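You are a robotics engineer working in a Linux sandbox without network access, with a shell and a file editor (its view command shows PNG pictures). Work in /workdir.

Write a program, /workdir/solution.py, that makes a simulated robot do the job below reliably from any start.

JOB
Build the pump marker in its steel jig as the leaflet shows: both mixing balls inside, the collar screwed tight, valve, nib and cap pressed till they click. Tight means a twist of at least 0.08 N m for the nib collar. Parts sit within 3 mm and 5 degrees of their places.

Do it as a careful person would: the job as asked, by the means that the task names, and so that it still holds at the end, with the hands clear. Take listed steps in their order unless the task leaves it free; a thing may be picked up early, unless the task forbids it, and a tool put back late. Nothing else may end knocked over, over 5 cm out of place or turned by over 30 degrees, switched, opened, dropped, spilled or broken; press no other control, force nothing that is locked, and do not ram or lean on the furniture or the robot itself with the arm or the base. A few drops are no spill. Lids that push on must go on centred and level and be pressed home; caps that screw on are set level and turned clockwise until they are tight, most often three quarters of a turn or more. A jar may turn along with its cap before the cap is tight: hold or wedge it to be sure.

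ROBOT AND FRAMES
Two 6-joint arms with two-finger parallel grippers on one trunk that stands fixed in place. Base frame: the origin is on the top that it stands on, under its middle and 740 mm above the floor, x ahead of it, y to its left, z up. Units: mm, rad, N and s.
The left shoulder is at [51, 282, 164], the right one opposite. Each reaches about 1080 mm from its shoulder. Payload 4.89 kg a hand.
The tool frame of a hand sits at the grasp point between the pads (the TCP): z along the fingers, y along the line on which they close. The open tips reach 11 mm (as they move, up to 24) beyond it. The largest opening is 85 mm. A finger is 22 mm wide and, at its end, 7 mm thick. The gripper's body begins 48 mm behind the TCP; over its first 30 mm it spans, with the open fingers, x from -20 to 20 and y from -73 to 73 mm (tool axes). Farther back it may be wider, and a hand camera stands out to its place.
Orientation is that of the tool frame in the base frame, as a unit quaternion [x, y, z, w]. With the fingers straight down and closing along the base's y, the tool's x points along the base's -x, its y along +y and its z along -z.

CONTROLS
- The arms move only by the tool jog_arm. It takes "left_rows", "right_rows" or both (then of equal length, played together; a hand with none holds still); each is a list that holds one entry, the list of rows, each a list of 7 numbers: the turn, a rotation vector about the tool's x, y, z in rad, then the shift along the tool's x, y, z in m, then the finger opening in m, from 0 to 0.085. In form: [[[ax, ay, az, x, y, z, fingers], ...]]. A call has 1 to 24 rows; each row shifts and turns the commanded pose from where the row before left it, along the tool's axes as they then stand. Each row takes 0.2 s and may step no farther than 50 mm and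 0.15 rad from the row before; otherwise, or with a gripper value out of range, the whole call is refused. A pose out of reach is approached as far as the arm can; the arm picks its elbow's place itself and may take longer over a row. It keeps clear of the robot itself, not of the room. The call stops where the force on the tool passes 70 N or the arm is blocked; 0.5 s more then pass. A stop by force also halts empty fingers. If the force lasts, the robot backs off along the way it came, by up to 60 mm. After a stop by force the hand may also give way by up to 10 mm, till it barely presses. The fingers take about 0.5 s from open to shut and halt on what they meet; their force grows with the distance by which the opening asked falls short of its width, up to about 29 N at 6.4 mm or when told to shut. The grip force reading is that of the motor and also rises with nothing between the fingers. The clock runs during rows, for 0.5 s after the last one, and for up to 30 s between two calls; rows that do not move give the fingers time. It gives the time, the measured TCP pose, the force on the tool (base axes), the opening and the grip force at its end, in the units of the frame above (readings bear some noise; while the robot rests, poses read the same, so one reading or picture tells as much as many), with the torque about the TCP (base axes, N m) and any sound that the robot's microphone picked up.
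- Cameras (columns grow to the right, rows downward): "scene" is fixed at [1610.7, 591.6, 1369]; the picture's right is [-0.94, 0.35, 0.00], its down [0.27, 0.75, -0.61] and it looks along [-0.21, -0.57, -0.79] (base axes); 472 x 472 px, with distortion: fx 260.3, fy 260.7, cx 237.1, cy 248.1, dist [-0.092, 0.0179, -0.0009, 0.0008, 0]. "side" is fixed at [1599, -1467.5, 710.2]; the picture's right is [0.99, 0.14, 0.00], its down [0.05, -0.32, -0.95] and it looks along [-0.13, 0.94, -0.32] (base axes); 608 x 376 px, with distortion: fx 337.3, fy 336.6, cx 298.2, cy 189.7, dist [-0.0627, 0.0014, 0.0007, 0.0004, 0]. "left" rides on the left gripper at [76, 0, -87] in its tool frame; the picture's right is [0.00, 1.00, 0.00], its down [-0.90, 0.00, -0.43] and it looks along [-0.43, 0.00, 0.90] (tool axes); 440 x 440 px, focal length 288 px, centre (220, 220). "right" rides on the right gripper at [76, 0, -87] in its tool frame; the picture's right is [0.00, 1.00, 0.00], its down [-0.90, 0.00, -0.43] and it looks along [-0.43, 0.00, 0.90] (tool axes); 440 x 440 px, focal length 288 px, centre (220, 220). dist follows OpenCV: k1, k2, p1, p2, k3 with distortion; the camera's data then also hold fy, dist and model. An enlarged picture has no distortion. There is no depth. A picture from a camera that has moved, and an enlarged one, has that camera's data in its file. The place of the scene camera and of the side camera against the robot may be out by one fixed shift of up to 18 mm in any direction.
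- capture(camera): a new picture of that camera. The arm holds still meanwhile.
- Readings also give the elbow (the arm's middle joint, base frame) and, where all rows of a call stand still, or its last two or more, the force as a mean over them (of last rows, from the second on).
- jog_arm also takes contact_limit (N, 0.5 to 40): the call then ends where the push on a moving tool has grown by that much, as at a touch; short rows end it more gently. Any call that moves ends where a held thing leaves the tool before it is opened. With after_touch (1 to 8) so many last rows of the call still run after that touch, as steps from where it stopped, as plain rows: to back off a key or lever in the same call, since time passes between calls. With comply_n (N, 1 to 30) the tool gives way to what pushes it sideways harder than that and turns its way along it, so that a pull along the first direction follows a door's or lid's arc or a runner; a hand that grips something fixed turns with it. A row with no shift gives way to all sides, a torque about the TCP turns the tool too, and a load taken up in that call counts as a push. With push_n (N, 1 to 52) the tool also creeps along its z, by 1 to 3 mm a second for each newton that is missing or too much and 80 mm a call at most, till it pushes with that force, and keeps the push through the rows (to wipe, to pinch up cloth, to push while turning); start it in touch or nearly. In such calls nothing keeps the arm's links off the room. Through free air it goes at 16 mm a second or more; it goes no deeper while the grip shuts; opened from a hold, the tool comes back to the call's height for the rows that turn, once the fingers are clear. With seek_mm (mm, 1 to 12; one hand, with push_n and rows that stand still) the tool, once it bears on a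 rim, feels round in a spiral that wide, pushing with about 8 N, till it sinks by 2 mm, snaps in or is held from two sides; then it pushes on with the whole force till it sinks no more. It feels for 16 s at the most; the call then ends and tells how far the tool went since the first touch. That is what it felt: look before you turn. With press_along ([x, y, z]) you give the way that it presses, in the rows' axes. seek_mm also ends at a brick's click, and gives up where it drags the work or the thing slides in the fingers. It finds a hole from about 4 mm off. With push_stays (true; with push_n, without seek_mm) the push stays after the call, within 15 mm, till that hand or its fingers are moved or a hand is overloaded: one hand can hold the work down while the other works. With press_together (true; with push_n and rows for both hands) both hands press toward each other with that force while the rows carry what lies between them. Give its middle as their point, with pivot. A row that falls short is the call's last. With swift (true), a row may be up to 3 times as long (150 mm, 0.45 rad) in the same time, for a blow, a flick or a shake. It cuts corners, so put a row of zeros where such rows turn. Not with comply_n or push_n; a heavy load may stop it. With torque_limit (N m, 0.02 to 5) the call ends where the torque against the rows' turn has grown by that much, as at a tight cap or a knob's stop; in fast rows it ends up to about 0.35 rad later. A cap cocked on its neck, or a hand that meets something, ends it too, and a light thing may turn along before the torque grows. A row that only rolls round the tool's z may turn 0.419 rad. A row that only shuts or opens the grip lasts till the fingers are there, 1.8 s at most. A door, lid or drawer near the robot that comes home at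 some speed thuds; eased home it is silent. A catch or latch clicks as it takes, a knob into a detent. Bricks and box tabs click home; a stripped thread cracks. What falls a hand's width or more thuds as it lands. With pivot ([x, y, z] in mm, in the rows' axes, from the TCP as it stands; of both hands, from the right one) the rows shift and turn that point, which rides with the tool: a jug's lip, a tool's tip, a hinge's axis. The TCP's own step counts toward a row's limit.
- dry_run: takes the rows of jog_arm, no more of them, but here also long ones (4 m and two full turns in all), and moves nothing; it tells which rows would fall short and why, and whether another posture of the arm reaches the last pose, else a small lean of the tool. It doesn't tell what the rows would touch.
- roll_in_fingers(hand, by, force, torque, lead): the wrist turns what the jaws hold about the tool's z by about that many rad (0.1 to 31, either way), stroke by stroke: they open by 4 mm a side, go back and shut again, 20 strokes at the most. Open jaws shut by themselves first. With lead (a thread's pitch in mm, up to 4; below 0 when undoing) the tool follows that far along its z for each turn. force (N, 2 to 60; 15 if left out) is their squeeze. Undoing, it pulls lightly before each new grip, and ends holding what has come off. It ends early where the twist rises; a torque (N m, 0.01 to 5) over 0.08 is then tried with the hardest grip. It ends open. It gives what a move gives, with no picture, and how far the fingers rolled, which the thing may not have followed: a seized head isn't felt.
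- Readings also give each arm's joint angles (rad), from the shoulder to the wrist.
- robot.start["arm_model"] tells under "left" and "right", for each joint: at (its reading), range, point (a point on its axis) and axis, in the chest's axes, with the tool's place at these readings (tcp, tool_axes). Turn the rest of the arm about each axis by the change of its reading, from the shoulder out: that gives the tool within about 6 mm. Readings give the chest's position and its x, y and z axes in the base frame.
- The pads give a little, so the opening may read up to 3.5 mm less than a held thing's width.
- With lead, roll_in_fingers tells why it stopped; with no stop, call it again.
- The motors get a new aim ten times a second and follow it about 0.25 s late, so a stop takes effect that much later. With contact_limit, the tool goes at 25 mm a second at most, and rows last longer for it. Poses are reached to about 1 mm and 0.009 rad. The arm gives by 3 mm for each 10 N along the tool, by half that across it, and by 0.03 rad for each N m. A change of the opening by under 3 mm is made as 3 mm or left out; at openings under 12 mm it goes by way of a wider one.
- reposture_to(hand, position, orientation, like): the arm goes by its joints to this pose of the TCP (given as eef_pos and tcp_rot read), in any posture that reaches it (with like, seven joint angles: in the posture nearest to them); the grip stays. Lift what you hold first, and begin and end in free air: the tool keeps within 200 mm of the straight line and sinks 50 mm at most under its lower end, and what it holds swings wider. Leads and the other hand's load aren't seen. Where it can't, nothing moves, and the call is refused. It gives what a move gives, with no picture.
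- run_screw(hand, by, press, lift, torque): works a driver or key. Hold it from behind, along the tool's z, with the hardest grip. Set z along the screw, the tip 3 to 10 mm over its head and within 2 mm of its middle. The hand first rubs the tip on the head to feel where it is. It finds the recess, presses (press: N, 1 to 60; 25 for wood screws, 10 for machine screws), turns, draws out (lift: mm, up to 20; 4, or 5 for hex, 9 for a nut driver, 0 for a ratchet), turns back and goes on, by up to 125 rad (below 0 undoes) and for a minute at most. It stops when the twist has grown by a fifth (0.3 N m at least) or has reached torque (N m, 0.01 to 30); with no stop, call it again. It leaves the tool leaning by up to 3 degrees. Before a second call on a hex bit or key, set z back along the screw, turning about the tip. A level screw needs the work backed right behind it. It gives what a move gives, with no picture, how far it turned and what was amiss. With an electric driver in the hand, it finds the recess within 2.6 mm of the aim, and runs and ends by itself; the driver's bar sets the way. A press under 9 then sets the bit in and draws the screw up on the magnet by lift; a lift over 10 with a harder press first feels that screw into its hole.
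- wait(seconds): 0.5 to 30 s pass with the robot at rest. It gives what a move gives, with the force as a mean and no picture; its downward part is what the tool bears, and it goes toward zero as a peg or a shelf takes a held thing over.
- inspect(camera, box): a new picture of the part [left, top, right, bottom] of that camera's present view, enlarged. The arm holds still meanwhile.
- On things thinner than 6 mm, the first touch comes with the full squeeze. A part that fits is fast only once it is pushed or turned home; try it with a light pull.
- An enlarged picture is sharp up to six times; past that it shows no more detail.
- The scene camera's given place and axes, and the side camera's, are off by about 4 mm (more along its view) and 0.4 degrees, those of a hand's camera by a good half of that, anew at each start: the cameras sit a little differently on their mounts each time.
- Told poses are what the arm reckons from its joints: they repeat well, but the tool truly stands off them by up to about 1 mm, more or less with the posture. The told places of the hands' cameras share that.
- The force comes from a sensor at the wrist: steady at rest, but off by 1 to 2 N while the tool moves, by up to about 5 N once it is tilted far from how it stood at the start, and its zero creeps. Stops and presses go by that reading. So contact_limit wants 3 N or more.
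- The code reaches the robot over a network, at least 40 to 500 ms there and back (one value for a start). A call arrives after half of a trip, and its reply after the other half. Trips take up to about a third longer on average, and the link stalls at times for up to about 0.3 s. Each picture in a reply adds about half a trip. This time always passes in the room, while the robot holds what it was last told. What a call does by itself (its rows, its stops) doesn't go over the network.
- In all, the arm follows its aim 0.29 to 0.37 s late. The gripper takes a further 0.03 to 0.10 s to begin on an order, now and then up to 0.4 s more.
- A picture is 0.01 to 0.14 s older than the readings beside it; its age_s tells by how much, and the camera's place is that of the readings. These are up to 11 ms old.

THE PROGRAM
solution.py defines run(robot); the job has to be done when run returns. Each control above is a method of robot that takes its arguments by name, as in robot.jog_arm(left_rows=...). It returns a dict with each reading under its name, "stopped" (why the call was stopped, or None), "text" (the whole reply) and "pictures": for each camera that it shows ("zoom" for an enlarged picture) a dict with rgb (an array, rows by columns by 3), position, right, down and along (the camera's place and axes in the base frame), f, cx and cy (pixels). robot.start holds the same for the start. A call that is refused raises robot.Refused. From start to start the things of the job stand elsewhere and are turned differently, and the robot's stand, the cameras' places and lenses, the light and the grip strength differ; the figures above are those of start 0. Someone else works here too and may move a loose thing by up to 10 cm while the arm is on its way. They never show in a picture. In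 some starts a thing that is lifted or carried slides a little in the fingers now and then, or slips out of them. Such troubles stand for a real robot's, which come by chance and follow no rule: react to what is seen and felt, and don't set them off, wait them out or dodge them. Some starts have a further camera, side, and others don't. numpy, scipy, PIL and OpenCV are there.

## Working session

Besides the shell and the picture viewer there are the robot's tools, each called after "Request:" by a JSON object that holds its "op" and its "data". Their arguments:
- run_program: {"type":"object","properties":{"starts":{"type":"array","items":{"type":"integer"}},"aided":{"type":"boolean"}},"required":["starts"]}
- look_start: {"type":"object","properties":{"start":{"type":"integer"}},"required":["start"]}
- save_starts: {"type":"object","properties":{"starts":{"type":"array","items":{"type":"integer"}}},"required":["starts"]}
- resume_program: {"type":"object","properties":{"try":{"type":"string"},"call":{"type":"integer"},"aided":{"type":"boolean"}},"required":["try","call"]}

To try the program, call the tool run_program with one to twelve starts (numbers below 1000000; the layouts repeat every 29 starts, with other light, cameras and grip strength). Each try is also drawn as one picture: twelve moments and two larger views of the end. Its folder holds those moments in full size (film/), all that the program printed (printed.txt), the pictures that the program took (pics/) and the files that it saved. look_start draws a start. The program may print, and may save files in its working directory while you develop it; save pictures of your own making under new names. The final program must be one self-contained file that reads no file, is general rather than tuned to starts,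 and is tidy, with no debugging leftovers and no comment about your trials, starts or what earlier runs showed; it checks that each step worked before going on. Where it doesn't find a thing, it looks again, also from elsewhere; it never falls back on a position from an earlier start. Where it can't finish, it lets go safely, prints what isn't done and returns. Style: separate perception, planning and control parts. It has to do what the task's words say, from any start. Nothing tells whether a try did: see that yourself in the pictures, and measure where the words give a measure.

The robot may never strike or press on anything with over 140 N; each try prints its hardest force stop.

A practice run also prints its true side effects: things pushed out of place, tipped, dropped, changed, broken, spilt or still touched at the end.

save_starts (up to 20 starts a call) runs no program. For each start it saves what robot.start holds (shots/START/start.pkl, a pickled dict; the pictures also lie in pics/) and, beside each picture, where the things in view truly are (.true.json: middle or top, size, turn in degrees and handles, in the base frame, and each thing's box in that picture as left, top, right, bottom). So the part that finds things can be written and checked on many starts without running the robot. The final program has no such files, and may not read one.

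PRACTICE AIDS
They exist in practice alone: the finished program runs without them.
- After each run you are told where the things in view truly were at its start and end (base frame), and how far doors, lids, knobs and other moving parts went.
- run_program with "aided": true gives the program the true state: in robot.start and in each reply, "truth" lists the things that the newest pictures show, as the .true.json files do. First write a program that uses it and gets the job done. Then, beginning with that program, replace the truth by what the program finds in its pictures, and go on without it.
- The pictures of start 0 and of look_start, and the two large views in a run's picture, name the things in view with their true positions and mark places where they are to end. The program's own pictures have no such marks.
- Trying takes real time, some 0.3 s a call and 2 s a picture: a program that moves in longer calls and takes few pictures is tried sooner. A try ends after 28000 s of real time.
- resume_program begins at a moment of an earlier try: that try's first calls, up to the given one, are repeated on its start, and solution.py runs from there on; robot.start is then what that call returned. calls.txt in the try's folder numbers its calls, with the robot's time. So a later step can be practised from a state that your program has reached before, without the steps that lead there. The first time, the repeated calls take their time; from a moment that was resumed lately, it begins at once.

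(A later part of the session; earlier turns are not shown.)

```bash
cd /workdir && cat src/50_control.py src/55_camera.py src/57_scout.py
```

```text
# ======================================================================================================
# Control
# ======================================================================================================

class Trouble(Exception):
    """A step that did not work."""


class Missing(Trouble):
    """A thing that a search of the whole bench did not turn up."""


class Hand:
    """Moves one hand and keeps track of where it is and where it is told to be."""

    ROWS_PER_CALL = 24

    def __init__(self, robot, side):
        self.robot, self.side = robot, side
        self.heard = ""
        self.note(robot.start)
        self.aim, self.opening = self.pose, min(self.width, 85.0)

    def note(self, reply):
        """Takes in the readings of a reply; tells why the call stopped, if it did."""
        self.pose = frame(Rotation.from_quat(reply[self.side + "_tcp_rot"]).as_matrix(), reply[self.side + "_eef_pos"])
        self.force = np.array(reply[self.side + "_contact_force"], float)
        self.torque = np.array(reply[self.side + "_ft_torque"], float)
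        self.width = float(reply[self.side + "_grip_width"])
        self.heard += "".join(line for line in reply["text"].splitlines() if line.startswith("heard"))
        self.reply = reply  #DEV
        if reply["stopped"] or "heard" in reply["text"]: LOG("    !", reply["stopped"], [l for l in reply["text"].splitlines() if l.startswith("heard")], self.pose[:3, 3], self.force, self.width)  #DEV
        return reply["stopped"]

    def jog(self, steps, **options):
        """Plays steps, each a pose in the axes that the step before left; tells why it stopped, if it did."""
        rows = [[float(v) for v in (*turn_vector(step), *step[:3, 3] / 1000, self.opening / 1000)] for step in steps]
        stopped = self.note(self.robot.jog_arm(**{self.side + "_rows": [rows]}, **options))
        for step in steps:
            self.aim = self.aim @ frame(turn(turn_vector(step)), step[:3, 3])
        if stopped:
            self.aim = self.pose
        return stopped

    def follow(self, poses, step=40.0, **options):
        """Goes through the poses in straight lines, `step` mm to a row at most; tells why it stopped, if it did."""
        steps, at = [], self.aim
        for pose in poses:
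            distance, angle = apart(at, pose)
            count = math.ceil(max(distance / step, angle / 0.14) - 1e-4)
            stations = [between(at, pose, k / max(count, 1)) for k in range(count + 1)]
            steps += [inverse(a) @ b for a, b in zip(stations[:-1], stations[1:])]
            at = stations[-1]
        for first in range(0, len(steps), self.ROWS_PER_CALL):
            stopped = self.jog(steps[first:first + self.ROWS_PER_CALL], **options)
            if stopped:
                return stopped
            distance, angle = apart(self.aim, self.pose)
            if distance > 2 or angle > 0.015: LOG("    lag", distance, angle, self.force)  #DEV
            self.aim = self.pose if distance > 2.5 or angle > 0.03 else between(self.aim, self.pose, 0.25)
        return None

    def grip(self, opening):
        self.opening = float(np.clip(opening, 0, 85))
        self.jog([np.eye(4)] * 3)
        return self.width


class Arm(Hand):
    """The working hand. It goes round the known things and keeps track of its load, whose pose is in the tool's frame."""

    TOUCH = "the force on the tool changed"
    CLEAR = 220.0

    def __init__(self, robot, world):
        super().__init__(robot, "left")
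        self.world = world
        self.load, self.load_width = None, 0.0

    def carried(self):
        return Thing(self.load.shape, self.pose @ self.load.pose)

    def check_load(self):
        if self.load is not None and self.width < 0.4 * self.load_width:
            name, self.load = self.load.shape.name, None
            raise Trouble(f"the {name} slipped out of the fingers")

    def move(self, poses, step=40.0, feel=None):
        """Goes through the poses. With `feel` (N) it ends at a touch, and tells whether there was one."""
        stopped = self.follow(poses, step, **({"contact_limit": feel} if feel else {}))
        if stopped and self.TOUCH not in stopped:
            self.grip(self.opening)
            self.check_load()
            raise Trouble(f"the arm stopped: {stopped}")
        self.check_load()
        return bool(stopped)

    def route_to(self, goal):
        load = None if self.load is None else carry(self.load.pose, self.load.shape.coarse_skin)
        return plan_route(self.world, self.aim, goal, max(self.width, 0), load)

    def go(self, goal):
        route = self.route_to(goal)
        if route is None:
            raise Trouble("there is no free way for the arm")
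        self.move(route)

    def push(self, depth):
        """Aims so much lower while in touch; the arm gives, so the force grows."""
        self.jog([inverse(self.aim) @ raised(self.aim, -depth)])

    def relax(self):
        self.jog([inverse(self.aim) @ self.pose])

    def grasp(self, part, grasp):
        """Shuts the fingers on a part; they open again if they don't end at its width."""
        if not -4.0 < self.grip(0) - grasp.width < 2.0:
            LOG("   width", self.width, grasp.width)  #DEV
            self.grip(grasp.opening)
            raise Trouble(f"the fingers missed the {part.shape.name}")
        held = inverse(self.pose) @ part.pose
        self.load, self.load_width = Thing(part.shape, centred(held) if abs(held[1, 2]) < 0.5 else held), grasp.width
        self.world.forget(part)

    def let_go(self, opening):
        """Opens the fingers and backs out; gives the part as it was left."""
        self.check_load()
        part, self.load = self.carried(), None
        self.grip(opening)
        self.move([self.aim @ shift(z=-50)], step=15)
        return part

    def withdraw(self):
        """Backs off along the fingers and then rises over all low things, as far as there is room."""
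        def retreat(pose):
            if self.aim[2, 3] < self.CLEAR and pose[2, 3] > self.aim[2, 3] - 5 and self.world.room(pose, self.width) > 0:
                self.follow([pose], 20, contact_limit=10)

        retreat(self.aim @ shift(z=-60))
        retreat(raised(self.aim, self.CLEAR - self.aim[2, 3]))

    def roll(self, angle, lead, torque):
        """Turns what stands between the fingers, stroke by stroke; tells how far, and whether it met resistance."""
        reply = self.robot.roll_in_fingers(hand=self.side, by=angle, force=15, torque=torque, lead=lead)
        stopped = self.note(reply)
        self.aim, self.opening = self.pose, self.width
        return float(reply["fingers rolled"]), bool(stopped)

    def twist(self, torque):
        """Turns what the fingers hold clockwise in small steps; tells whether the twist reached this torque."""
        start, zero = self.aim, self.torque[2]
        reached = False
        while not reached and apart(start, self.aim)[1] < 0.45:
            self.jog([spin(0.015)] + [np.eye(4)] * 2)
            reached = self.torque[2] - zero >= torque
            LOG("    twist", apart(start, self.aim)[1], self.torque[2] - zero)  #DEV
        return reached


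class Camera:
    """Takes pictures with the camera on one of the hands, of which the first is the working one."""

    def __init__(self, hand, hands, lens):
        self.hand, self.hands = hand, hands
        self.correction = np.eye(4)
        self.f, self.size = float(lens["f"]), lens["rgb"].shape[0]

    def view(self, box=None):
        robot, side = self.hand.robot, self.hand.side
        if box is None:
            picture = robot.capture(camera=side)["pictures"][side]
        else:
            picture = robot.inspect(camera=side, box=[int(edge) for edge in box])["pictures"]["zoom"]
        self.hand.pose = View(picture).told @ inverse(CAMERA_MOUNT)
        joints = joints_for(self.hands[0].pose) if self.hand is not self.hands[0] else None
        return View(picture, self.correction, [(hand.pose, hand.width) for hand in self.hands],
                    None if joints is None else posture(joints)[1:])

    def view_of(self, point, radius):
        """An enlarged picture of what lies within `radius` of the point."""
        local = carry(inverse(self.hand.pose @ CAMERA_MOUNT @ self.correction), point)
        half = int(np.clip(self.f * radius * np.linalg.norm(local) / local[2] ** 2, self.size / 12 + 1, self.size / 2))
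        corner = np.clip(np.round(self.size / 2 + self.f * local[:2] / local[2] - half), 0, self.size - 2 * half)
        return self.view([*corner, *(corner + 2 * half)])


class Scout:
    """Goes and looks, to keep the world up to date. The right hand stands by and watches the stack from the side."""

    SEEN = 0.33

    def __init__(self, robot, arm, world):
        self.arm, self.world = arm, world
        self.watcher = Hand(robot, "right")
        self.camera, self.side_camera = (Camera(hand, [arm, self.watcher], robot.start["pictures"][hand.side])
                                         for hand in (arm, self.watcher))
        self.tone, self.views, self.wanted = None, [], []

    def begin(self, parts):
        """Finds the jig and the parts, and sets both cameras right by the jig."""
        self.wanted = list(parts)
        self.post_watcher(PARKED)
        for _ in self.surveys():
            if self.world.stack and self.calibrate():
                break
        else:
            raise Missing("the jig is not to be seen")
        for view in self.views:
            view.pose = view.told @ self.camera.correction
        self.take_in()
        self.post_watcher(watching(self.world.stack[0].position + 110 * UP))

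    def post_watcher(self, pose):
        if self.watcher.follow([pose]):
            raise Trouble("the right hand did not get to its place")
        self.world.forget(self.world.one(OTHER_HAND))
        self.world.things.append(Thing(OTHER_HAND, self.watcher.pose))

    def visit(self, pose):
        """Goes to a pose if there is a way; tells whether there was."""
        route = self.arm.route_to(pose) if self.world.room(pose, self.arm.width) > 10 else None
        if route is not None:
            self.arm.move(route)
        return route is not None

    def surveys(self):
        """Looks over the bench from more and more places, and yields what shows after each round."""
        self.views = []
        if self.arm.load is None:
            self.arm.grip(85)
        for stations in SURVEY_ROUNDS:
            self.views += [self.camera.view(box) for pose, boxes in stations if self.visit(pose) for box in boxes]
            if self.views:
                self.tone = self.tone or bench_tone(self.views)
                yield self.take_in()

    def take_in(self):
        """Renews the world from the pictures of the survey."""
        survey, world = Survey(self.views, self.tone), self.world
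        for jig in survey.likeliest(JIG, 1):
            if not world.stack:
                world.stack = [Thing(JIG, level_pose(jig))]
            elif apart(jig.pose, world.stack[0].pose)[0] > 5 or abs(wrap(bearing((inverse(jig.pose) @ world.stack[0].pose)[:, 0]), math.pi / 3)) > 0.08:
                world.move_stack(level_pose(jig))
        survey.accept(world.stack)
        elsewhere = [thing.shape for thing in world.stack + [self.arm.load] if thing is not None]
        survey.find_parts(list((collections.Counter(self.wanted) - collections.Counter(elsewhere)).elements()))
        world.things = survey.things + [world.one(OTHER_HAND)]
        LOG(" survey", len(self.views), [(t.shape.name, t.position.round().tolist(), round(t.score, 2)) for t in survey.things if t.shape is not RING])  #DEV
        return survey

    def calibrate(self):
        jig = self.world.stack[0]
        views = [self.camera.view_of(jig.position, 65) for yaw in (-math.pi / 2, 0, math.pi / 2) for slant in (0.0, 0.5)
                 if self.visit(viewpoint(jig.position, 240, yaw, slant))]
        if len(views) < 3:
            return False
        correction, fitted = calibrate(views, jig)
        LOG(" calib", len(views), correction[:3, 3], turn_vector(correction) * 1000, fitted.position, fitted.score)  #DEV
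        if fitted.score < self.SEEN:
            return False
        self.camera.correction, jig.pose = correction, fitted.pose
        return True

    def views_of(self, thing, slants):
        if self.arm.load is None and self.arm.opening < 85:
            self.arm.grip(85)
        return [self.camera.view_of(thing.position, thing.shape.reach + 16)
                for pose in close_views(self.world, thing, slants) if self.visit(pose)]

    def look_closely(self, part):
        """Measures how a roughly known part lies; tells whether it is really there."""
        views = []
        for slants in ((0.65, 0.0, -0.65), (-0.95, 0.95)):
            views += self.views_of(part, slants)
            fitted, margin = closer_fit(part, views, self.world.solids(but=part))
            LOG(" close", part.shape.name, len(views), part.position, "->", fitted.position, fitted.axis, fitted.score, margin)  #DEV
            KEEP("close_" + part.shape.name, views, [fitted])  #DEV
            if fitted.score < self.SEEN:
                return False
            if margin > 0.05:
                break
        part.pose, part.score = grounded(fitted, self.world.one(BOARD)), fitted.score
        return True

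    def locate(self, shape):
        """A loose part of this shape, seen closely just now."""
        for part in self.world.loose(shape)[:1]:
            if self.look_closely(part):
                return part
            self.world.forget(part)
        mirages = []
        for survey in self.surveys():
            for part in survey.candidates[shape]:
                self.world.forget(part)
                if all(apart(part.pose, mirage.pose)[0] > 5 for mirage in mirages):
                    self.world.things.append(part)
                    if self.look_closely(part):
                        return part
                    self.world.forget(part)
                    mirages.append(part)
        raise Missing(f"the {shape.name} is not to be seen")

    def look_round(self, part):
        """Measures the parts that lie close to this one."""
        skin = carry(part.pose, part.shape.coarse_skin)
        for other in self.world.solids(but=part):
            if other.shape in self.wanted and other not in self.world.stack and other.distance(skin).min() < 18:
                self.look_closely(other)

    def track(self, part):
        """Corrects a part's place by a picture from where the hand is; gives how far it had shifted."""
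        view = self.camera.view_of(part.position, part.shape.reach + 10)
        fitted = fit_level_shift(part, view, self.world.solids(but=part))
        LOG("   track", fitted.position - part.position, fitted.score, part.score)  #DEV
        KEEP("track_" + part.shape.name, [view], [fitted])  #DEV
        if fitted.score < 0.5 * part.score:
            raise Trouble(f"the {part.shape.name} is no longer where it was")
        distance, part.pose = apart(part.pose, fitted.pose)[0], fitted.pose
        return distance

    def sees_stack(self):
        """Registers the side camera to the stack; tells whether that still stands where it is known."""
        top = self.world.stack_top()
        view = self.side_camera.view_of(self.world.stack[0].position * [1, 1, 0] + UP * top * 0.4, 62 + 0.2 * top)
        correction, jig = register(view, self.world.stack)
        LOG("  watch", correction[:3, 3], math.degrees(apart(jig.pose, self.world.stack[0].pose)[1]), jig.score)  #DEV
        if jig.score >= self.SEEN:
            self.side_camera.correction = self.side_camera.correction @ correction
            self.world.move_stack(jig.pose)
        return jig.score >= self.SEEN

    def watch_stack(self):
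        """Makes sure of where the stack stands, and finds it anew if it has been moved."""
        if self.sees_stack():
            return
        self.arm.withdraw()
        for _ in self.surveys():
            jig = fit_stack(self.views_of(self.world.stack[0], (0.5, 0.0, -0.5)), self.world.stack)
            if jig.score >= self.SEEN:
                self.world.move_stack(jig.pose)
                self.post_watcher(watching(jig.position + 110 * UP))
                if self.sees_stack():
                    return
        raise Missing("the jig is not to be seen")

    def measure(self, part, pivot, play, other_poses):
        """Fits a part on or over the stack to both cameras; also corrects the stack's place.

        It may have moved about `pivot` by `play`, or be near one of other_poses(part, pivot, stack, views).
        """
        top = self.world.stack_top()
        low, high = min(top - 25, part.foot[2]), max(part.top[2], top)
        middle = self.world.stack[0].position * [1, 1, 0] + UP * (low + high) / 2
        near, far = (camera.view_of(middle, (high - low) / 2 + 8) for camera in (self.camera, self.side_camera))
        stack = self.world.stack[1:] or self.world.stack
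        best = fit_on_stack(part, pivot, play, stack, near, far)
        for pose in other_poses(part, pivot, stack, [near, far]):
            if max(np.divide(apart(pose, best.part.pose), (1.5, 0.04))) > 1:
                other = fit_on_stack(Thing(part.shape, pose), pivot, play, stack, near, far)
                best = other if other.evidence > 1.15 * max(best.evidence, 0) + 2 else best
        KEEP("measure_" + part.shape.name, [near, far], [best.part] + stack, best.offset)  #DEV
        if best.stack_evidence < -10:
            raise Trouble("the stack is no longer where it was")
        self.world.move_stack(shift(*best.offset[:2]) @ self.world.stack[0].pose)
        self.side_camera.correction = inverse(far.told) @ shift(*best.offset[:2]) @ far.pose
        return best

    def measure_load(self):
        """Measures how the part now sits in the fingers, over the stack."""
        play = [2.5, 0.3, 2.5, 0.01, 0.05, 0.01]
        part = self.measure(self.arm.carried(), self.arm.pose @ shift(z=16), play, slid_poses).part
        if part.score < 0.3:
            raise Trouble(f"the {part.shape.name} is not to be seen in the fingers")
        self.arm.load.pose = centred(inverse(self.arm.pose) @ part.pose)

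    def measure_top(self, part):
        """How a part, not counted to the stack yet, sits on top of it; None if it isn't there."""
        seen = self.measure(part, part.pose, [1.5, 1.5, 2.0, 0.03, 0.03, 0.03], perched_poses)
        return seen.part if seen.part.score >= self.SEEN and seen.evidence > 20 else None

    def balls_inside(self):
        barrel = self.world.stack[1]
        self.arm.grip(85)
        for yaw in (-0.7, 0.0, -1.4, 0.7):
            if self.visit(viewpoint(barrel.top, 170, yaw, 0.0)):
                view = self.camera.view_of(barrel.top, 20)
                KEEP("bore", [view], [barrel])  #DEV
                return count_balls(view, barrel)
        raise Trouble("there is no room to look into the barrel")
```

```bash
cd /workdir && cat src/20_fit.py src/22_search.py
```

```text
# ======================================================================================================
# Perception
# ======================================================================================================

def hand_hides(pose, opening, eye, points):
    """Which of the points a hand hides from an eye."""
    eye = carry(inverse(pose), eye)
    boxes = np.array(finger_boxes(opening) + BODY_BOXES + [WRIST_BOX])
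    boxes = boxes[box_distance(eye, boxes[:, 0], boxes[:, 1]) > 8]
    rays = carry(inverse(pose), points) - eye + 1e-9
    hidden = np.zeros(len(points), bool)
    for low, high in boxes:
        first, second = (low - 0.4 - eye) / rays, (high + 0.4 - eye) / rays
        enter, leave = np.minimum(first, second).max(axis=1), np.maximum(first, second).min(axis=1)
        hidden |= (enter < leave) & (enter < 1) & (leave > 0)
    return hidden


def limbs_hide(centres, radii, eye, points):
    """Which of the points an arm, given as balls, hides from an eye."""
    rays, offsets = unit(points - eye), centres - eye
    along = offsets @ rays.T
    beside = (offsets ** 2).sum(axis=1, keepdims=True) - along ** 2
    return ((beside < (radii[:, None] + 10) ** 2) & (along > 0) & (along < np.linalg.norm(points - eye, axis=1))).any(axis=0)


class View:
    """One picture with the pose of its camera (x right, y down, z along the view).

    `hands` are the pose and the opening of each hand that may be in the picture, `limbs` the other arm, if that may.
    """

    def __init__(self, picture, correction=np.eye(4), hands=(), limbs=None):
        self.hands, self.limbs = hands, limbs
        self.rgb = np.ascontiguousarray(picture["rgb"][..., :3])
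        axes = np.column_stack([picture["right"], picture["down"], picture["along"]])
        self.told = frame(Rotation.from_matrix(axes).as_matrix(), picture["position"])
        self.pose = self.told @ correction
        self.f = float(picture["f"])
        self.centre = np.array([picture["cx"], picture["cy"]], float) - 0.5
        self.size = np.array(self.rgb.shape[1::-1])
        self._tensors = {}

    @property
    def eye(self):
        return self.pose[:3, 3]

    def pixels(self, local):
        return self.centre + self.f * local[..., :2] / np.maximum(local[..., 2:], 1e-3)

    def project(self, points):
        return self.pixels(carry(inverse(self.pose), points))

    def inside(self, pixels, margin=0):
        return np.all((pixels >= margin) & (pixels <= self.size - 1 - margin), axis=-1)

    def shows(self, point):
        return bool(self.inside(self.project(point), 8) and not self.behind_hands(point[None])[0])

    def reduced(self, factor):
        """The same view with pixels about `factor` times as large."""
        small = copy.copy(self)
        small.size = np.round(self.size / factor).astype(int)
        small.rgb = cv2.resize(self.rgb.astype(np.float32), tuple(map(int, small.size)), interpolation=cv2.INTER_AREA)
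        small.f = self.f * small.size[0] / self.size[0]
        small.centre = (self.centre + 0.5) * small.size / self.size - 0.5
        return small

    def on_level(self, pixels, z):
        """Where the rays of these pixels meet the level plane at height z."""
        pixels = np.asarray(pixels, float)
        rays = np.concatenate([(pixels - self.centre) / self.f, np.ones_like(pixels[..., :1])], axis=-1)
        rays = rays @ self.pose[:3, :3].T
        return self.eye + rays * (z - self.eye[2]) / np.minimum(rays[..., 2:], -1e-3)

    def behind_hands(self, points):
        """Which points (base frame) a hand hides."""
        hidden = limbs_hide(*self.limbs, self.eye, points) if self.limbs else np.zeros(len(points), bool)
        for pose, opening in self.hands:
            hidden |= hand_hides(pose, opening, self.eye, points)
        return hidden

    def tensor(self, blur):
        """Colour gradient tensor (xx, xy, yy) per pixel, in units of the picture's own grain."""
        if blur not in self._tensors:
            smooth = cv2.GaussianBlur(np.log(self.rgb.astype(np.float32) + 25), (0, 0), blur)
            gx, gy = cv2.Sobel(smooth, cv2.CV_32F, 1, 0) / 8, cv2.Sobel(smooth, cv2.CV_32F, 0, 1) / 8
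            tensor = np.dstack([(gx * gx).sum(axis=2), (gx * gy).sum(axis=2), (gy * gy).sum(axis=2)])
            grain = float(np.median(tensor[..., 0] + tensor[..., 2]))
            self._tensors[blur] = tensor / (6 * grain + (0.02 / blur) ** 2)
        return self._tensors[blur]

    def edges_across(self, pixels, normals, reach, blur):
        """Edges along each normal: their offsets in pixels and their strengths (0 to 1, 0 where there is none)."""
        step = max(1.0, 0.8 * blur)
        offsets = np.arange(-math.ceil(reach / step) - 1, math.ceil(reach / step) + 2) * step
        grid = (pixels[:, None] + normals[:, None] * offsets[None, :, None]).astype(np.float32)
        tensor = cv2.remap(self.tensor(blur), grid[..., 0], grid[..., 1], cv2.INTER_LINEAR)
        nx, ny = normals[:, :1], normals[:, 1:]
        across = np.maximum(tensor[..., 0] * nx * nx + 2 * tensor[..., 1] * nx * ny + tensor[..., 2] * ny * ny, 0)
        along = np.maximum(tensor[..., 0] + tensor[..., 2] - across, 0)
        slope = np.sqrt(across)
        before, here, after = slope[:, :-2], slope[:, 1:-1], slope[:, 2:]
        peak = (here > before) & (here >= after)
        fraction = np.where(peak, 0.5 * (after - before) / np.maximum(2 * here - before - after, 1e-9), 0)
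        square = across[:, 1:-1]
        return offsets[1:-1] + fraction * step, peak * square / (square + 1 + 8 * along[:, 1:-1])


@dataclass
class Sight:
    """A shape as one view shows it, behind the hands and the other things that may cover it."""
    view: View
    shape: Shape
    others: tuple = ()
    seen: float = 0.0       # the length of the edges that were in sight when last asked

    STEPS = np.cumsum(np.minimum(0.8 * 1.15 ** np.arange(45), 4.0))

    def hidden(self, points):
        """Which points (base frame) the camera can't see."""
        covered = self.view.behind_hands(points)
        rays = unit(self.view.eye - points)
        for thing in self.others:
            offsets = thing.position - points
            near = np.linalg.norm(np.cross(offsets, rays), axis=1) < thing.shape.reach
            if near.any():
                marched = points[near, None] + rays[near, None] * self.STEPS[:, None]
                covered[near] |= thing.distance(marched).min(axis=1) < -0.3
        return covered

    def outline(self, local_pose, gap):
        """The shape's edge points in sight, with their pixels and normals in the picture."""
        eye = inverse(local_pose)[:3, 3]
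        points, tangents = self.shape.edges(eye, gap)
        local = carry(local_pose, points)
        pixels = self.view.pixels(local)
        run = self.view.pixels(carry(local_pose, points + 0.01 * tangents)) - pixels
        keep = self.view.inside(pixels, 3) & (np.linalg.norm(run, axis=1) > 0.003 * self.view.f / local[:, 2])
        keep &= ~self.hidden(carry(self.view.pose, local))
        self.seen = gap * keep.sum()
        return points[keep], pixels[keep], unit(run[keep][:, ::-1] * [1, -1])


def fit_edges(sights, place, spread, widths, start=None, samples=60, worth=math.inf):
    """Fits numbers x so that the shapes' edges lie on the pictures' edges.

    place(x) gives each sight's shape in its camera's frame, `spread` is how far each number is expected to
    lie from zero, and `widths` are the search widths in mm, coarse to fine. The points of one sight err together,
    so they count as `worth` points at most. Returns x and, for each sight, the share of its edge points that
    found an edge.
    """
    spread = np.asarray(spread, float)
    x = np.zeros(len(spread)) if start is None else np.array(start, float)
    deltas = np.diag(np.minimum(spread, 1.0) * 1e-3)
    shares = [0.0] * len(sights)
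    for width in widths:
        poses, moved = place(x), [place(x + delta) for delta in deltas]
        blocks = []
        for i, sight in enumerate(sights):
            scale = sight.view.f / max(poses[i][2, 3], 30.0)
            points, pixels, normals = sight.outline(poses[i], 2 * math.pi * sight.shape.reach / samples)
            if len(points) < 4:
                shares[i] = 0.0
                continue
            sigma = max(width * scale, 0.8)
            blur = 1.0 if sigma < 6 else 2.0
            offsets, strengths = sight.view.edges_across(pixels, normals, 3 * sigma, blur)
            slopes = np.column_stack([((sight.view.pixels(carry(other[i], points)) - pixels) * normals).sum(axis=1)
                                      for other in moved]) / np.diag(deltas)
            blocks.append((i, offsets / sigma, strengths, slopes / sigma))
        step = np.zeros(len(x))
        for _ in range(5):
            matrix, pull = np.diag(1 / spread ** 2), -(x + step) / spread ** 2
            for i, offsets, strengths, slopes in blocks:
                misses = offsets - (slopes @ step)[:, None]
                votes = strengths * np.exp(-0.5 * misses ** 2)
                total = votes.sum(axis=1)
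                weight = min(1.0, worth / len(total)) / (total + 0.15)
                matrix = matrix + slopes.T @ (slopes * (total * weight)[:, None])
                pull = pull + slopes.T @ ((votes * misses).sum(axis=1) * weight)
                shares[i] = float(votes.max(axis=1).mean())
            step += np.linalg.solve(matrix, pull)
        x = x + step
    return x, shares


def ramp(values, none, full):
    return np.clip((values - none) / (full - none), 0, 1).astype(np.float32)


def tones(rgb):
    """Each pixel's warmth (red over blue), greenness and lightness, as logarithms that a colour cast only shifts."""
    red, green, blue = np.moveaxis(np.log(cv2.GaussianBlur(rgb.astype(np.float32), (0, 0), 0.6) + 8), -1, 0)
    return red - blue, green - (red + blue) / 2, blue


def bench_tone(views):
    """The bench's warmth and greenness: the commonest in these pictures, leaning to the greener."""
    warm, green, _ = (np.ravel(tone) for tone in tones(np.vstack([view.reduced(4).rgb for view in views])))
    counts, warms, greens = np.histogram2d(warm, green, (np.arange(-0.6, 0.45, 0.02), np.arange(-0.1, 0.3, 0.005)))
    counts = ndimage.gaussian_filter(counts, 2) * np.exp(15 * greens[:-1])
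    i, j = np.unravel_index(counts.argmax(), counts.shape)
    return warms[i] + 0.01, greens[j] + 0.0025


def glints(view, cell):
    """How much lighter each pixel is than all that lies round it at a ball's radius; `cell` is a pixel's size."""
    light = cv2.GaussianBlur(np.log(view.rgb[..., 2].astype(np.float32) + 8), (0, 0), 1.0 / cell)
    size = int(BALL.radius / cell)
    ring = np.abs(np.hypot(*np.mgrid[-size:size + 1, -size:size + 1]) - 0.85 * BALL.radius / cell) < 0.55
    return light - cv2.dilate(light, ring.astype(np.uint8))


class Paints:
    """How much each cell of a picture looks like each paint, from 0 to 1."""

    CELL = 1.5
    MARGIN = 90

    def __init__(self, view, bench):
        self.sharp = view
        self.view = view.reduced(self.CELL * view.f / view.eye[2])
        warm, green, light = tones(self.view.rgb)
        warm, green = warm - bench[0], green - bench[1]
        plain = (np.abs(warm) < 0.12) & (np.abs(green) < 0.03)
        if plain.mean() > 0.1:
            warm, green = warm - np.median(warm[plain]), green - np.median(green[plain])
        pink, blue = ramp(green, -0.3, -0.55), ramp(warm, -0.28, -0.5)
        wood = ramp(warm, 0.27, 0.42) * ramp(green, -0.16, -0.08)
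        grey = ramp(green, -0.02, -0.055) * (1 - np.maximum.reduce([pink, blue, wood]))
        top = (1 - np.maximum.reduce([pink, blue, wood, grey])) * ramp(green, 0.12, 0.06)
        ground = top + wood
        light = light - cv2.GaussianBlur(light * ground, (0, 0), 14) / (cv2.GaussianBlur(ground, (0, 0), 14) + 1e-6)
        dark = np.maximum(grey, ramp(light, -0.6, -1.0))
        self.maps = {"pink": pink, "blue": blue, "wood": wood, "ground": ground, "steel": grey,
                     "black": dark * ramp(light, 0.1, -0.3), "white": grey * ramp(light, -0.3, 0.3)}
        self.maps["glint"] = glints(self.view, self.CELL)
        self.in_sight = ~self.view.behind_hands(self.view.on_level(self.cells(), 0).reshape(-1, 3)).reshape(top.shape)
        wide = cv2.morphologyEx(((top > 0.6) & self.in_sight).astype(np.uint8), cv2.MORPH_OPEN, np.ones((9, 9)))
        self.on_bench = self.hull(np.argwhere(wide)[:, ::-1]) & self.in_sight

    def cells(self):
        return np.stack(np.meshgrid(*map(np.arange, self.view.size)), axis=-1)

    def hull(self, pixels):
        mask = np.zeros(self.view.size[::-1], np.uint8)
        if len(pixels):
            cv2.fillConvexPoly(mask, cv2.convexHull(np.round(np.clip(pixels, -4000, 4000)).astype(np.int32)), 1)
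        return mask > 0

    def explain(self, thing):
        """Takes a known thing out of the picture, so that nothing else is found in its place."""
        if thing.shape is LEAFLET:
            self.on_bench &= ~self.hull(self.view.project(carry(thing.pose, LEAFLET.corners)))
        elif isinstance(thing.shape, Shape):
            mask = np.any([self.hull(band) for band, _ in band_outlines(self.view, thing)], axis=0)
            mask = ndimage.binary_dilation(mask)
            for paint, values in self.maps.items():
                values[mask] = paint == "ground"

    def spots(self, shape, count):
        """The likeliest cells to belong to this shape: (likelihood, pixel)."""
        values = np.max([self.maps[paint] for *_, paint in shape.bands], axis=0) * self.on_bench
        size = 0.5 * shape.radius / self.CELL
        blob = cv2.GaussianBlur(values, (0, 0), size) - 0.5 * cv2.GaussianBlur(values, (0, 0), 2.5 * size)
        peaks = (blob == ndimage.maximum_filter(blob, 1 + int(2 * shape.reach / self.CELL))) & (blob > 0.1)
        return sorted(((blob[row, column], np.array([column, row], float)) for row, column in np.argwhere(peaks)),
                      key=lambda spot: -spot[0])[:count]

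    def match(self, thing, slack):
        """How well the thing's paints, with ground round them, fit within `slack` mm: (score, shift in cells)."""
        bands = band_outlines(self.view, thing)
        every = np.concatenate([band for band, _ in bands])
        corner = np.floor(every.min(axis=0)).astype(int) - 5
        labels = np.zeros((np.ceil(every.max(axis=0)).astype(int) + 6 - corner)[::-1], np.uint8)
        names = sorted({paint for _, paint in bands})
        for band, paint in bands:
            cv2.fillConvexPoly(labels, cv2.convexHull(np.round(8 * (band - corner)).astype(np.int32)),
                               1 + names.index(paint), cv2.LINE_8, 3)
        inside = labels > 0
        around = cv2.dilate(labels, np.ones((7, 7))) > cv2.dilate(labels, np.ones((3, 3)))
        layers = [(name, 0.7 * (labels == 1 + i) / inside.sum()) for i, name in enumerate(names)]
        reach = int(slack / self.CELL)
        size = np.array(labels.shape[::-1]) + 2 * reach
        cut = np.array([[1, 0, reach - corner[0]], [0, 1, reach - corner[1]]], float)
        scores = sum(cv2.matchTemplate(cv2.warpAffine(self.maps[name], cut, tuple(map(int, size)), flags=cv2.INTER_NEAREST),
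                                       weights.astype(np.float32), cv2.TM_CCORR)
                     for name, weights in layers + [("ground", 0.3 * around / around.sum())])
        _, best, _, place = cv2.minMaxLoc(scores)
        return best, np.array(place) - reach


def band_outlines(view, thing):
    """The pixels that span each band of a thing, with its paint, from the farthest band to the nearest."""
    bands = [(view.project(carry(thing.pose, points)), paint) for points, paint in thing.shape.band_corners]
    return bands if thing.axis @ (view.eye - thing.position) > 0 else bands[::-1]


def ground_level(board, points):
    """The height of the bench or the board under these points."""
    if board is None:
        return np.zeros(len(points))
    return BOARD_TOP * (np.abs(carry(inverse(board.pose), points)[:, :2]) < BOARD.corners[2, :2]).all(axis=1)


def resting(shape, rotation, view, pixel, board):
    """A thing that is turned this way, lies on the ground and has its middle at this pixel."""
    skin = shape.coarse_skin @ rotation.T
    position = view.on_level(pixel, shape.radius)
    for _ in range(2):
        position = view.on_level(pixel, (ground_level(board, skin + position) - skin[:, 2]).max())
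    return Thing(shape, frame(rotation, position))


def grounded(thing, board):
    """The thing's pose, set right on the ground if it is nearly there."""
    skin = carry(thing.pose, thing.shape.skin(1.5)[0])
    lift = (ground_level(board, skin) - skin[:, 2]).max()
    return raised(thing.pose, lift) if abs(lift) < 2.5 else thing.pose


def rest_rotations(shape, tilt):
    """The ways to turn a shape that rests at this tilt."""
    count = 24 if math.sin(tilt) > 0.1 else 4 if shape.six_sided else 1
    return [tipped(tilt, towards) for towards in np.arange(count) * math.pi / 12]


def refit(thing, views, others=(), slack=3.0, samples=50):
    """The thing with its edges fitted to the views that show it; its score is the share of edges borne out."""
    views = [view for view in views if view.shows(thing.position)]
    if not views:
        return None
    sights = [Sight(view, thing.shape, others) for view in views]
    lean = 0.002 if abs(thing.axis[2]) > 0.99 else 0.07 * slack
    spread = np.array([slack, slack, slack if len(views) > 1 else 1.0, lean, lean, 0.1 if thing.shape.six_sided else 1e-3])
    finest = min(np.linalg.norm(view.eye - thing.position) / view.f for view in views)
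    widths = [width for width in (4, 2.8, 2, 1.4, 1, 0.7, 0.5, 0.35, 0.25) if 0.8 * finest < width <= slack]

    def moved(x):
        return shift(*x[:3]) @ thing.pose @ frame(turn(x[3:]))

    x, shares = fit_edges(sights, lambda x: [inverse(view.pose) @ moved(x) for view in views], spread,
                          widths + widths[-1:], samples=samples)
    return Thing(thing.shape, moved(x), float(np.mean(shares)))


def guesses_at(shape, paints, pixel, board):
    """The few ways to rest near this pixel that match the paints best, the best one first."""
    kept = []
    for tilt in shape.rests + shape.leans:
        guesses = []
        for rotation in rest_rotations(shape, tilt):
            score, offset = paints.match(resting(shape, rotation, paints.view, pixel, board), shape.reach)
            guesses.append(replace(resting(shape, rotation, paints.view, pixel + offset, board), score=score))
        guesses.sort(key=lambda guess: -guess.score)
        kept += guesses[:1] + [guess for guess in guesses if angle_between(guess.axis, guesses[0].axis) > 1.5][:1]
    kept.sort(key=lambda guess: -guess.score)
    return [guess for guess in kept if guess.score > kept[0].score - 0.2]


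def search(shape, pictures, board, others):
    """The things of this shape that the pictures seem to show, the likeliest first."""
    spots = sorted(((likelihood, paints, pixel) for paints in pictures for likelihood, pixel in paints.spots(shape, 4)),
                   key=lambda spot: -spot[0])[:8]
    views, found = [paints.sharp for paints in pictures], []
    for guesses, paints in sorted(((guesses_at(shape, paints, pixel, board), paints) for _, paints, pixel in spots),
                                  key=lambda item: -item[0][0].score):
        if guesses[0].score < 0.4 or any(apart(guesses[0].pose, thing.pose)[0] < 1.6 * shape.radius for thing in found):
            continue
        fits = [fit for guess in guesses for fit in [refit(guess, views, others)] if fit is not None]
        for fit in fits:
            fit.score *= paints.match(fit, 2)[0]
        if fits:
            found.append(max(fits, key=lambda fit: fit.score))
    return sorted(found, key=lambda thing: -thing.score)


def search_balls(pictures, board):
    """The glints on the bench that may be balls, the brightest first."""
    spots, found = [], []
    for paints in pictures:
        values = paints.maps["glint"] * paints.on_bench
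        for row, column in np.argwhere((values == ndimage.maximum_filter(values, 7)) & (values > 0.12)):
            if paints.view.inside(np.array([column, row]), 4):
                spots.append(resting(BALL, np.eye(3), paints.view, (column, row), board))
                spots[-1].score = float(values[row, column])
    for spot in sorted(spots, key=lambda spot: -spot.score):
        if all(np.linalg.norm((spot.position - ball.position)[:2]) > 9 for ball in found):
            found.append(spot)
    return found


def variants(thing):
    """The other ways in which a roughly known thing may lie: turned end for end, tipped, or at another height."""
    if thing.shape is BALL:
        return [shift(*thing.position[:2], level + BALL.radius) for level in (0, BOARD_TOP)]
    if thing.shape is JIG:
        return [thing.pose]
    level = unit(np.cross(UP, thing.axis))
    leans = (0, -0.35, 0.35) if abs(thing.axis[2]) < 0.99 else (0,)
    poses = [frame(turn(level * lean) @ thing.pose[:3, :3], thing.position) for lean in leans]
    if thing.shape is not BARREL:
        poses += [pose @ frame(turn([math.pi, 0, 0])) for pose in poses]
    return poses


def closer_fit(thing, views, others):
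    """The best of a thing's variants in these close views, and by how much it beats those turned end for end."""
    slack = 2.0 if thing.shape is BALL else 3.0
    fits = [fit for pose in variants(thing) for fit in [refit(Thing(thing.shape, pose), views, others, slack, 40)] if fit]
    if not fits:
        return replace(thing, score=0.0), 0.0
    best = max(fits, key=lambda fit: fit.score)
    rivals = sorted((fit for fit in fits if fit.axis @ best.axis < 0), key=lambda fit: -fit.score)[:1]
    fits = sorted((refit(fit, views, others, 0.8, 120) or fit for fit in [best] + rivals), key=lambda fit: -fit.score)
    return fits[0], fits[0].score - (fits[1].score if rivals else 0)


class Plan:
    """The bench's top, pieced together from several pictures."""

    CELL = 3.0
    LOW, HIGH = np.array([50.0, -450.0]), np.array([850.0, 600.0])

    def __init__(self, pictures):
        self.pictures = pictures

    def layer(self, paint, z):
        """+1 where any picture shows this paint, -1 where they show another, 0 where none shows the bench."""
        x, y = np.meshgrid(*(np.arange(low, high, self.CELL) for low, high in zip(self.LOW, self.HIGH)))
        best = np.full(x.shape, -2.0, np.float32)
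        for paints in self.pictures:
            pixels = paints.view.project(np.stack([x, y, np.full_like(x, z)], axis=-1)).astype(np.float32)
            values = 2 * paints.maps[paint] * (paints.on_bench if paint == "wood" else 1) - 1
            values = np.where(paints.in_sight, values, -2).astype(np.float32)
            best = np.maximum(best, cv2.remap(values, pixels[..., 0], pixels[..., 1], cv2.INTER_NEAREST, borderValue=-2))
        return np.where(best < -1.5, 0, best).astype(np.float32)

    def find(self, layer, boxes, yaws):
        """The level pose at which boxes (low, high, weight) gather most from the layer, and that share."""
        half = int(max(np.linalg.norm(np.abs([low, high]).max(axis=0)) for low, high, _ in boxes) / self.CELL) + 1
        offsets = np.stack(np.meshgrid(*[np.arange(-half, half + 1) * self.CELL] * 2), axis=-1)
        best = (-np.inf, None)
        for yaw in yaws:
            local = offsets @ turn(UP * yaw)[:2, :2]
            weights = sum(weight * (box_distance(local, low, high) < 0) for low, high, weight in boxes)
            scores = cv2.filter2D(layer, -1, (weights / np.abs(weights).sum()).astype(np.float32), borderType=cv2.BORDER_CONSTANT)
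            _, score, _, place = cv2.minMaxLoc(scores)
            best = max(best, (score, shift(*(self.LOW + self.CELL * np.array(place))) @ spin(yaw)), key=lambda b: b[0])
        return best

    def outline(self, shape, score, pose):
        sights = [Sight(paints.sharp, shape) for paints in self.pictures]

        def moved(x):
            return pose @ shift(x[0], x[1]) @ spin(x[2])

        fits = [fit_edges(sights, lambda x: [inverse(sight.view.pose) @ moved(x) for sight in sights], [4, 10, 0.02],
                          [2.5, 1.5, 1, 0.7], start=[0, aside, 0], samples=150) for aside in (-8, 0, 8)]
        return Thing(shape, moved(max(fits, key=lambda fit: sum(fit[1]))[0]), score)

    def board(self):
        """The board and the two rings that stand on it."""
        corner = BOARD.corners[2, :2]
        boxes = [(-corner, corner, 2), (-corner - 15, corner + 15, -1)]
        board = self.outline(BOARD, *self.find(self.layer("wood", BOARD_TOP), boxes, np.radians(np.arange(-90, 90, 3))))
        ends = [[Thing(RING, board.pose @ spin(angle) @ shift(*place)) for place in RING_PLACES] for angle in (0, math.pi)]
        return [board] + max(ends, key=lambda rings: sum(
            max([paints.match(ring, 5)[0] for paints in self.pictures if paints.view.shows(ring.position)], default=0)
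            for ring in rings))

    def leaflet(self):
        half = LEAFLET.corners[1, 1]
        boxes = [((-25, -half), (0, half), -2), ((-25, -half - 30), (25, half + 30), 1)]
        return self.outline(LEAFLET, *self.find(self.layer("ground", 0), boxes, np.radians(np.arange(-45, 45, 1.5))))
```

```bash
cd /workdir && cat src/24_survey.py src/26_calibrate.py src/28_measure.py; cat devhooks.py; cat lg.sh; cat trace.py
```

```text
class Survey:
    """What a set of pictures from above shows. Each thing that is accepted is taken out of the pictures."""

    LIKELY = {JIG: 0.2, BARREL: 0.2, CAP: 0.2, VALVE: 0.2, COLLAR: 0.2, NIB: 0.33, BALL: 0.16}
    POSSIBLE = 0.12

    def __init__(self, views, tone):
        plan = Plan([Paints(view, tone) for view in views])
        widest = min(view.f for view in views)
        self.pictures = [paints for paints in plan.pictures if paints.sharp.f > 1.2 * widest] or plan.pictures
        self.things, self.candidates = [], {}
        self.board, *rings = plan.board()
        self.accept([self.board, plan.leaflet()] + rings)

    def accept(self, things):
        self.things += things
        for thing, paints in itertools.product(things, self.pictures):
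            paints.explain(thing)

    def likeliest(self, shape, count):
        """Up to so many things of this shape; less likely ones are kept among the candidates."""
        solids = [thing for thing in self.things if isinstance(thing.shape, Shape)]
        found = search_balls(self.pictures, self.board) if shape is BALL else search(shape, self.pictures, self.board, solids)
        self.candidates[shape] = [thing for thing in found if thing.score > self.POSSIBLE][:count + 2]
        for thing in self.candidates[shape]:
            thing.pose = grounded(thing, self.board)
        return [thing for thing in found if thing.score > self.LIKELY[shape]][:count]

    def find_parts(self, shapes):
        """Accepts the loose parts, the plainest to see first."""
        for shape in self.LIKELY:
            if shape in shapes:
                self.accept(self.likeliest(shape, shapes.count(shape)))


def level_pose(jig):
    """A roughly fitted jig's pose, set flat on the bench."""
    return shift(*jig.position[:2], JIG.length / 2) @ spin(bearing(jig.pose[:, 0]))


def stack_sights(view, stack, others=()):
    return [Sight(view, thing.shape, [other for other in [*stack, *others] if other is not thing]) for thing in stack]


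def calibrate(views, jig):
    """How the camera really sits on the hand, from views of the jig; also the jig as it then fits."""
    def moved(x):
        return jig.pose @ shift(x[6], x[7]) @ spin(x[8])

    x, shares = fit_edges([Sight(view, JIG) for view in views],
                          lambda x: [inverse(nudged(view.told, x)) @ moved(x) for view in views],
                          [3, 3, 3, 0.01, 0.01, 0.01, 5, 5, 0.05], [4, 3, 2, 1.5, 1, 0.7, 0.5, 0.3, 0.2, 0.2], samples=150)
    return nudged(np.eye(4), x), Thing(JIG, moved(x), float(np.median(shares)))


def fit_stack(views, stack):
    """The jig as it stands in these views with the parts on it."""
    jig = stack[0]

    def change(x):
        return jig.pose @ shift(x[0], x[1]) @ spin(x[2]) @ inverse(jig.pose)

    x, shares = fit_edges([sight for view in views for sight in stack_sights(view, stack)],
                          lambda x: [inverse(view.pose) @ change(x) @ thing.pose for view in views for thing in stack],
                          [4, 4, 0.08], [4, 3, 2, 1.5, 1, 0.6, 0.4, 0.3], samples=100, worth=15)
    return Thing(JIG, change(x) @ jig.pose, float(np.mean(shares[::len(stack)])))


def register(view, stack):
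    """The shift of a camera (own axes) that puts the stack in its known place; also the jig as it is then turned."""
    jig, fits = stack[0], []

    def change(x):
        return jig.pose @ spin(x[3]) @ inverse(jig.pose)

    for widths in ([1.5, 1, 0.6, 0.4, 0.3], [5, 4, 3, 2, 1.5, 1, 0.6, 0.4, 0.3]):
        x, shares = fit_edges(stack_sights(view, stack),
                              lambda x: [inverse(view.pose @ shift(*x[:3])) @ change(x) @ thing.pose for thing in stack],
                              [widths[0]] * 3 + [0.05], widths, samples=120, worth=15)
        fits.append((shift(*x[:3]), Thing(JIG, change(x) @ jig.pose, shares[0])))
    return max(fits, key=lambda fit: fit[1].score)


def fit_level_shift(thing, view, others):
    """The thing as one view shows it, if it has only shifted a little on its ground."""
    x, shares = fit_edges([Sight(view, thing.shape, others)], lambda x: [inverse(view.pose) @ shift(*x) @ thing.pose],
                          [1.5, 1.5], [2, 1.5, 1, 0.6, 0.4, 0.25, 0.2], samples=100, worth=15)
    return Thing(thing.shape, shift(*x) @ thing.pose, shares[0])


def centred(held):
    """A held part's pose (tool frame) as the flat pads leave it: its axis midway between them."""
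    axis = held[:3, 2]
    return frame(aligning(axis, unit(axis * [1, 0, 1])) @ held[:3, :3], held[:3, 3] * [1, 0, 1])


def evidence(sights, shares):
    """The length of the edges that were borne out, beyond what chance would give."""
    return sum(sight.seen * (share - 0.25) for sight, share in zip(sights, shares))


def likeliest_poses(shape, starts, spread, pivot, others, views):
    """The two best poses that coarse fits find from many starts; each may move about `pivot` by `spread`."""
    sights = [Sight(view, shape, others) for view in views]
    free = np.flatnonzero(spread)
    fits = []
    for start in starts:
        def moved(x):
            return nudged(pivot, np.eye(6)[free].T @ x) @ inverse(pivot) @ start

        x, shares = fit_edges(sights, lambda x: [inverse(view.pose) @ moved(x) for view in views],
                              np.take(spread, free), [3, 2, 1.2, 0.7], samples=40)
        fits.append((evidence(sights, shares), moved(x)))
    fits.sort(key=lambda fit: -fit[0])
    LOG('      others', [(round(e), (inverse(pivot) @ p)[:3, 3].round().tolist(), round(math.degrees(angle_between(p[:3, 2], UP)))) for e, p in fits[:4]])  #DEV
    return [fits[0][1]] + [pose for _, pose in fits if apart(pose, fits[0][1])[0] > 2.5][:1]


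def slid_poses(part, pivot, others, views):
    """The likeliest poses to which a held part may have slid and swung between the pads, which are at `pivot`."""
    held = inverse(pivot) @ part.pose
    swings = (0,) if part.shape is BALL else (0, -0.13, 0.13, -0.28, 0.28, -0.45, 0.45)
    starts = [frame(turn([0, swing, 0])) @ held @ shift(z=slide) for swing in swings for slide in np.arange(-30, 31, 6.0)]
    starts = [pivot @ start for start in starts if abs(start[:3, 3] @ start[:3, 2]) < part.shape.length / 2 + 10]
    return likeliest_poses(part.shape, starts, [4, 0, 4, 0, 0.08, 0], pivot, others, views)


def perched_poses(part, pivot, others, views):
    """The likeliest poses of a part that may sit higher or lower on the stack than expected, or lean."""
    starts = [raised(part.pose, height) for height in (-7, -3.5, 4, 8, 12, 18, 25)]
    starts += [raised(part.pose, 5) @ frame(turn(0.2 * heading(angle))) for angle in np.arange(6) * math.pi / 3]
    return likeliest_poses(part.shape, starts, [3, 3, 3, 0.08, 0.08, 0], pivot, others, views)


@dataclass
class Measurement:
    """A part over the stack. The near camera has the stack `offset` from its known place."""
    part: Thing
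    evidence: float
    offset: np.ndarray
    stack_evidence: float


def fit_on_stack(part, pivot, play, stack, near, far):
    """Fits a part and the stack under it to a picture from the working hand and one from the side.

    The part may have shifted along and turned about the axes of `pivot` by about `play` (six numbers). The far
    camera is registered to the stack.
    """
    fitted = replace(part)
    sights = [Sight(view, part.shape, stack) for view in (near, far)]
    sights += [sight for pair in zip(*(stack_sights(view, stack, [fitted]) for view in (near, far))) for sight in pair]

    def place(x):
        eyes = inverse(near.pose), inverse(shift(*(x[6:9] + x[9:12])) @ far.pose)
        fitted.pose = nudged(pivot, x) @ inverse(pivot) @ part.pose
        return [eye @ pose for pose in [fitted.pose] + [shift(*x[6:9]) @ thing.pose for thing in stack] for eye in eyes]

    x, shares = fit_edges(sights, place, [*play, 1.2, 1.2, 0.6, 0.5, 0.5, 0.5], [2, 1.5, 1, 0.6, 0.4, 0.25, 0.2],
                          samples=100, worth=15)
    place(x)
    fitted.score = float(np.average(shares[:2], weights=[sight.seen + 1e-3 for sight in sights[:2]]))
    LOG('     fit', part.shape.name, x[:3], np.degrees(x[3:6]), 'off', x[6:9], x[9:], np.array(shares), round(evidence(sights[:2], shares)), round(evidence(sights[2:], shares[2:])))  #DEV
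    return Measurement(fitted, evidence(sights[:2], shares), x[6:9], evidence(sights[2:], shares[2:]))


def count_balls(view, barrel):
    """How many balls glint in the dark at the bottom of the barrel, seen from straight above."""
    bottom = barrel.foot + 13 * UP
    scale = view.f / carry(inverse(view.pose), bottom)[2]
    light = np.log(cv2.GaussianBlur(view.rgb.astype(np.float32).mean(axis=2), (0, 0), 0.8 * scale) + 8)
    pixels = np.stack(np.meshgrid(*map(np.arange, view.size)), axis=-1)
    off_axis = np.linalg.norm(view.on_level(pixels, bottom[2]) - bottom, axis=-1)
    light -= np.percentile(light[off_axis < 9], 15)
    peaks = (light == ndimage.maximum_filter(light, int(7 * scale))) & (off_axis < 8)
    LOG("   glints", light[peaks], off_axis[peaks])  #DEV
    return ndimage.label(peaks & (light > 0.35))[1]


import pickle, time, os
_T0=time.time()
def NOW(): return round(time.time()-_T0)
def LOG(*a):
    with open('log.txt','a') as f: print(*[np.round(x,2).tolist() if isinstance(x,(np.ndarray,float,np.floating)) else x for x in a],file=f)
def draw(view,shape,pose,hidden=(),im=None,col=(255,255,0)):
    im=view.rgb.copy() if im is None else im
    _,px,_=Sight(view,shape,hidden).outline(inverse(view.pose)@pose,max(0.8,4*(inverse(view.pose)@pose)[2,3]/view.f))
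    for u in px: cv2.circle(im,(int(u[0]*16),int(u[1]*16)),10,col,-1,cv2.LINE_AA,4)
    return im
_N=[0]
def KEEP(name,views,things,off=None):
    ims=[]
    for i,v in enumerate(views):
        im=v.rgb.copy(); P=[t.pose for t in things]
        if off is not None: P=[P[0]]+[shift(*off)@p for p in P[1:]] if i==0 else [shift(*-off)@P[0]]+P[1:]
        T=[Thing(t.shape,p) for t,p in zip(things,P)]
        for k,t in enumerate(T): im=draw(v,t.shape,t.pose,[o for o in T if o is not t],im,(0,255,255) if k else (255,255,0))
        ims.append(im)
    _N[0]+=1
    if ims:
        cv2.imwrite('k%03d_%s.jpg'%(_N[0],name),np.hstack(ims)[...,::-1])
        pickle.dump(([(cv2.imencode('.png',v.rgb)[1],v.told,v.pose,v.f,v.centre,(v.hands,v.limbs)) for v in views],[(t.shape.name,t.pose) for t in things]),open('k%03d.pkl'%_N[0],'wb'))
    LOG('      k%03d'%_N[0])
def TRUTH(b,part=None):
    T=b.arm.reply.get('truth')
    if not T: return ''
    if part is None: return [(t['name'].split()[-1],t['centre'],t['tilt']) for t in T]
    return [(t['centre'],t['tilt'],'est',part.position.round(1).tolist()) for t in T if t['name'].split()[-1]==part.shape.name]
grep -v "^      k\|    press\|    twist\|      D " $1/log.txt | sed 's/stopped in row \([0-9]*\) (left hand): the force on the tool changed by as much as was asked; the commanded pose now lies on the row.s line, as far along as the tool got/touch/' | cut -c1-${2:-200}
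# trace.py run x y z radius [first last] : crops round a point from every picture that shows it
import sys,glob,json,cv2,numpy as np
d=sys.argv[1]; P=np.array(list(map(float,sys.argv[2:5]))); R=float(sys.argv[5]); lo,hi=(int(sys.argv[6]),int(sys.argv[7])) if len(sys.argv)>7 else (0,9999); ims=[]
for f in sorted(glob.glob(d+'/pics/*.json')):
    if 'true' in f: continue
    n=int(f.split('/')[-1].split('_')[0])
    if not lo<=n<=hi: continue
    c=json.load(open(f)); c=c.get('camera',c) if isinstance(c.get('camera'),dict) else c
    q=P-np.array(c['position']); x,y,z=(q@np.array(c[k]) for k in ('right','down','along'))
    if z<50: continue
    im=cv2.imread(f[:-5]+'.png'); u,v=c['cx']+c['f']*x/z,c['cy']+c['f']*y/z
    if not(5<u<im.shape[1]-5 and 5<v<im.shape[0]-5): continue
    s=50/(c['f']*R/z); im=cv2.warpAffine(im,np.array([[s,0,50-s*u],[0,s,50-s*v]]),(100,100)); cv2.putText(im,str(n),(1,10),0,.38,(0,255,255),1); ims.append(im)
while len(ims)%12: ims.append(np.zeros((100,100,3),np.uint8))
cv2.imwrite('v/a.png',np.vstack([np.hstack(ims[k:k+12]) for k in range(0,len(ims),12)])); print(len(ims))
```

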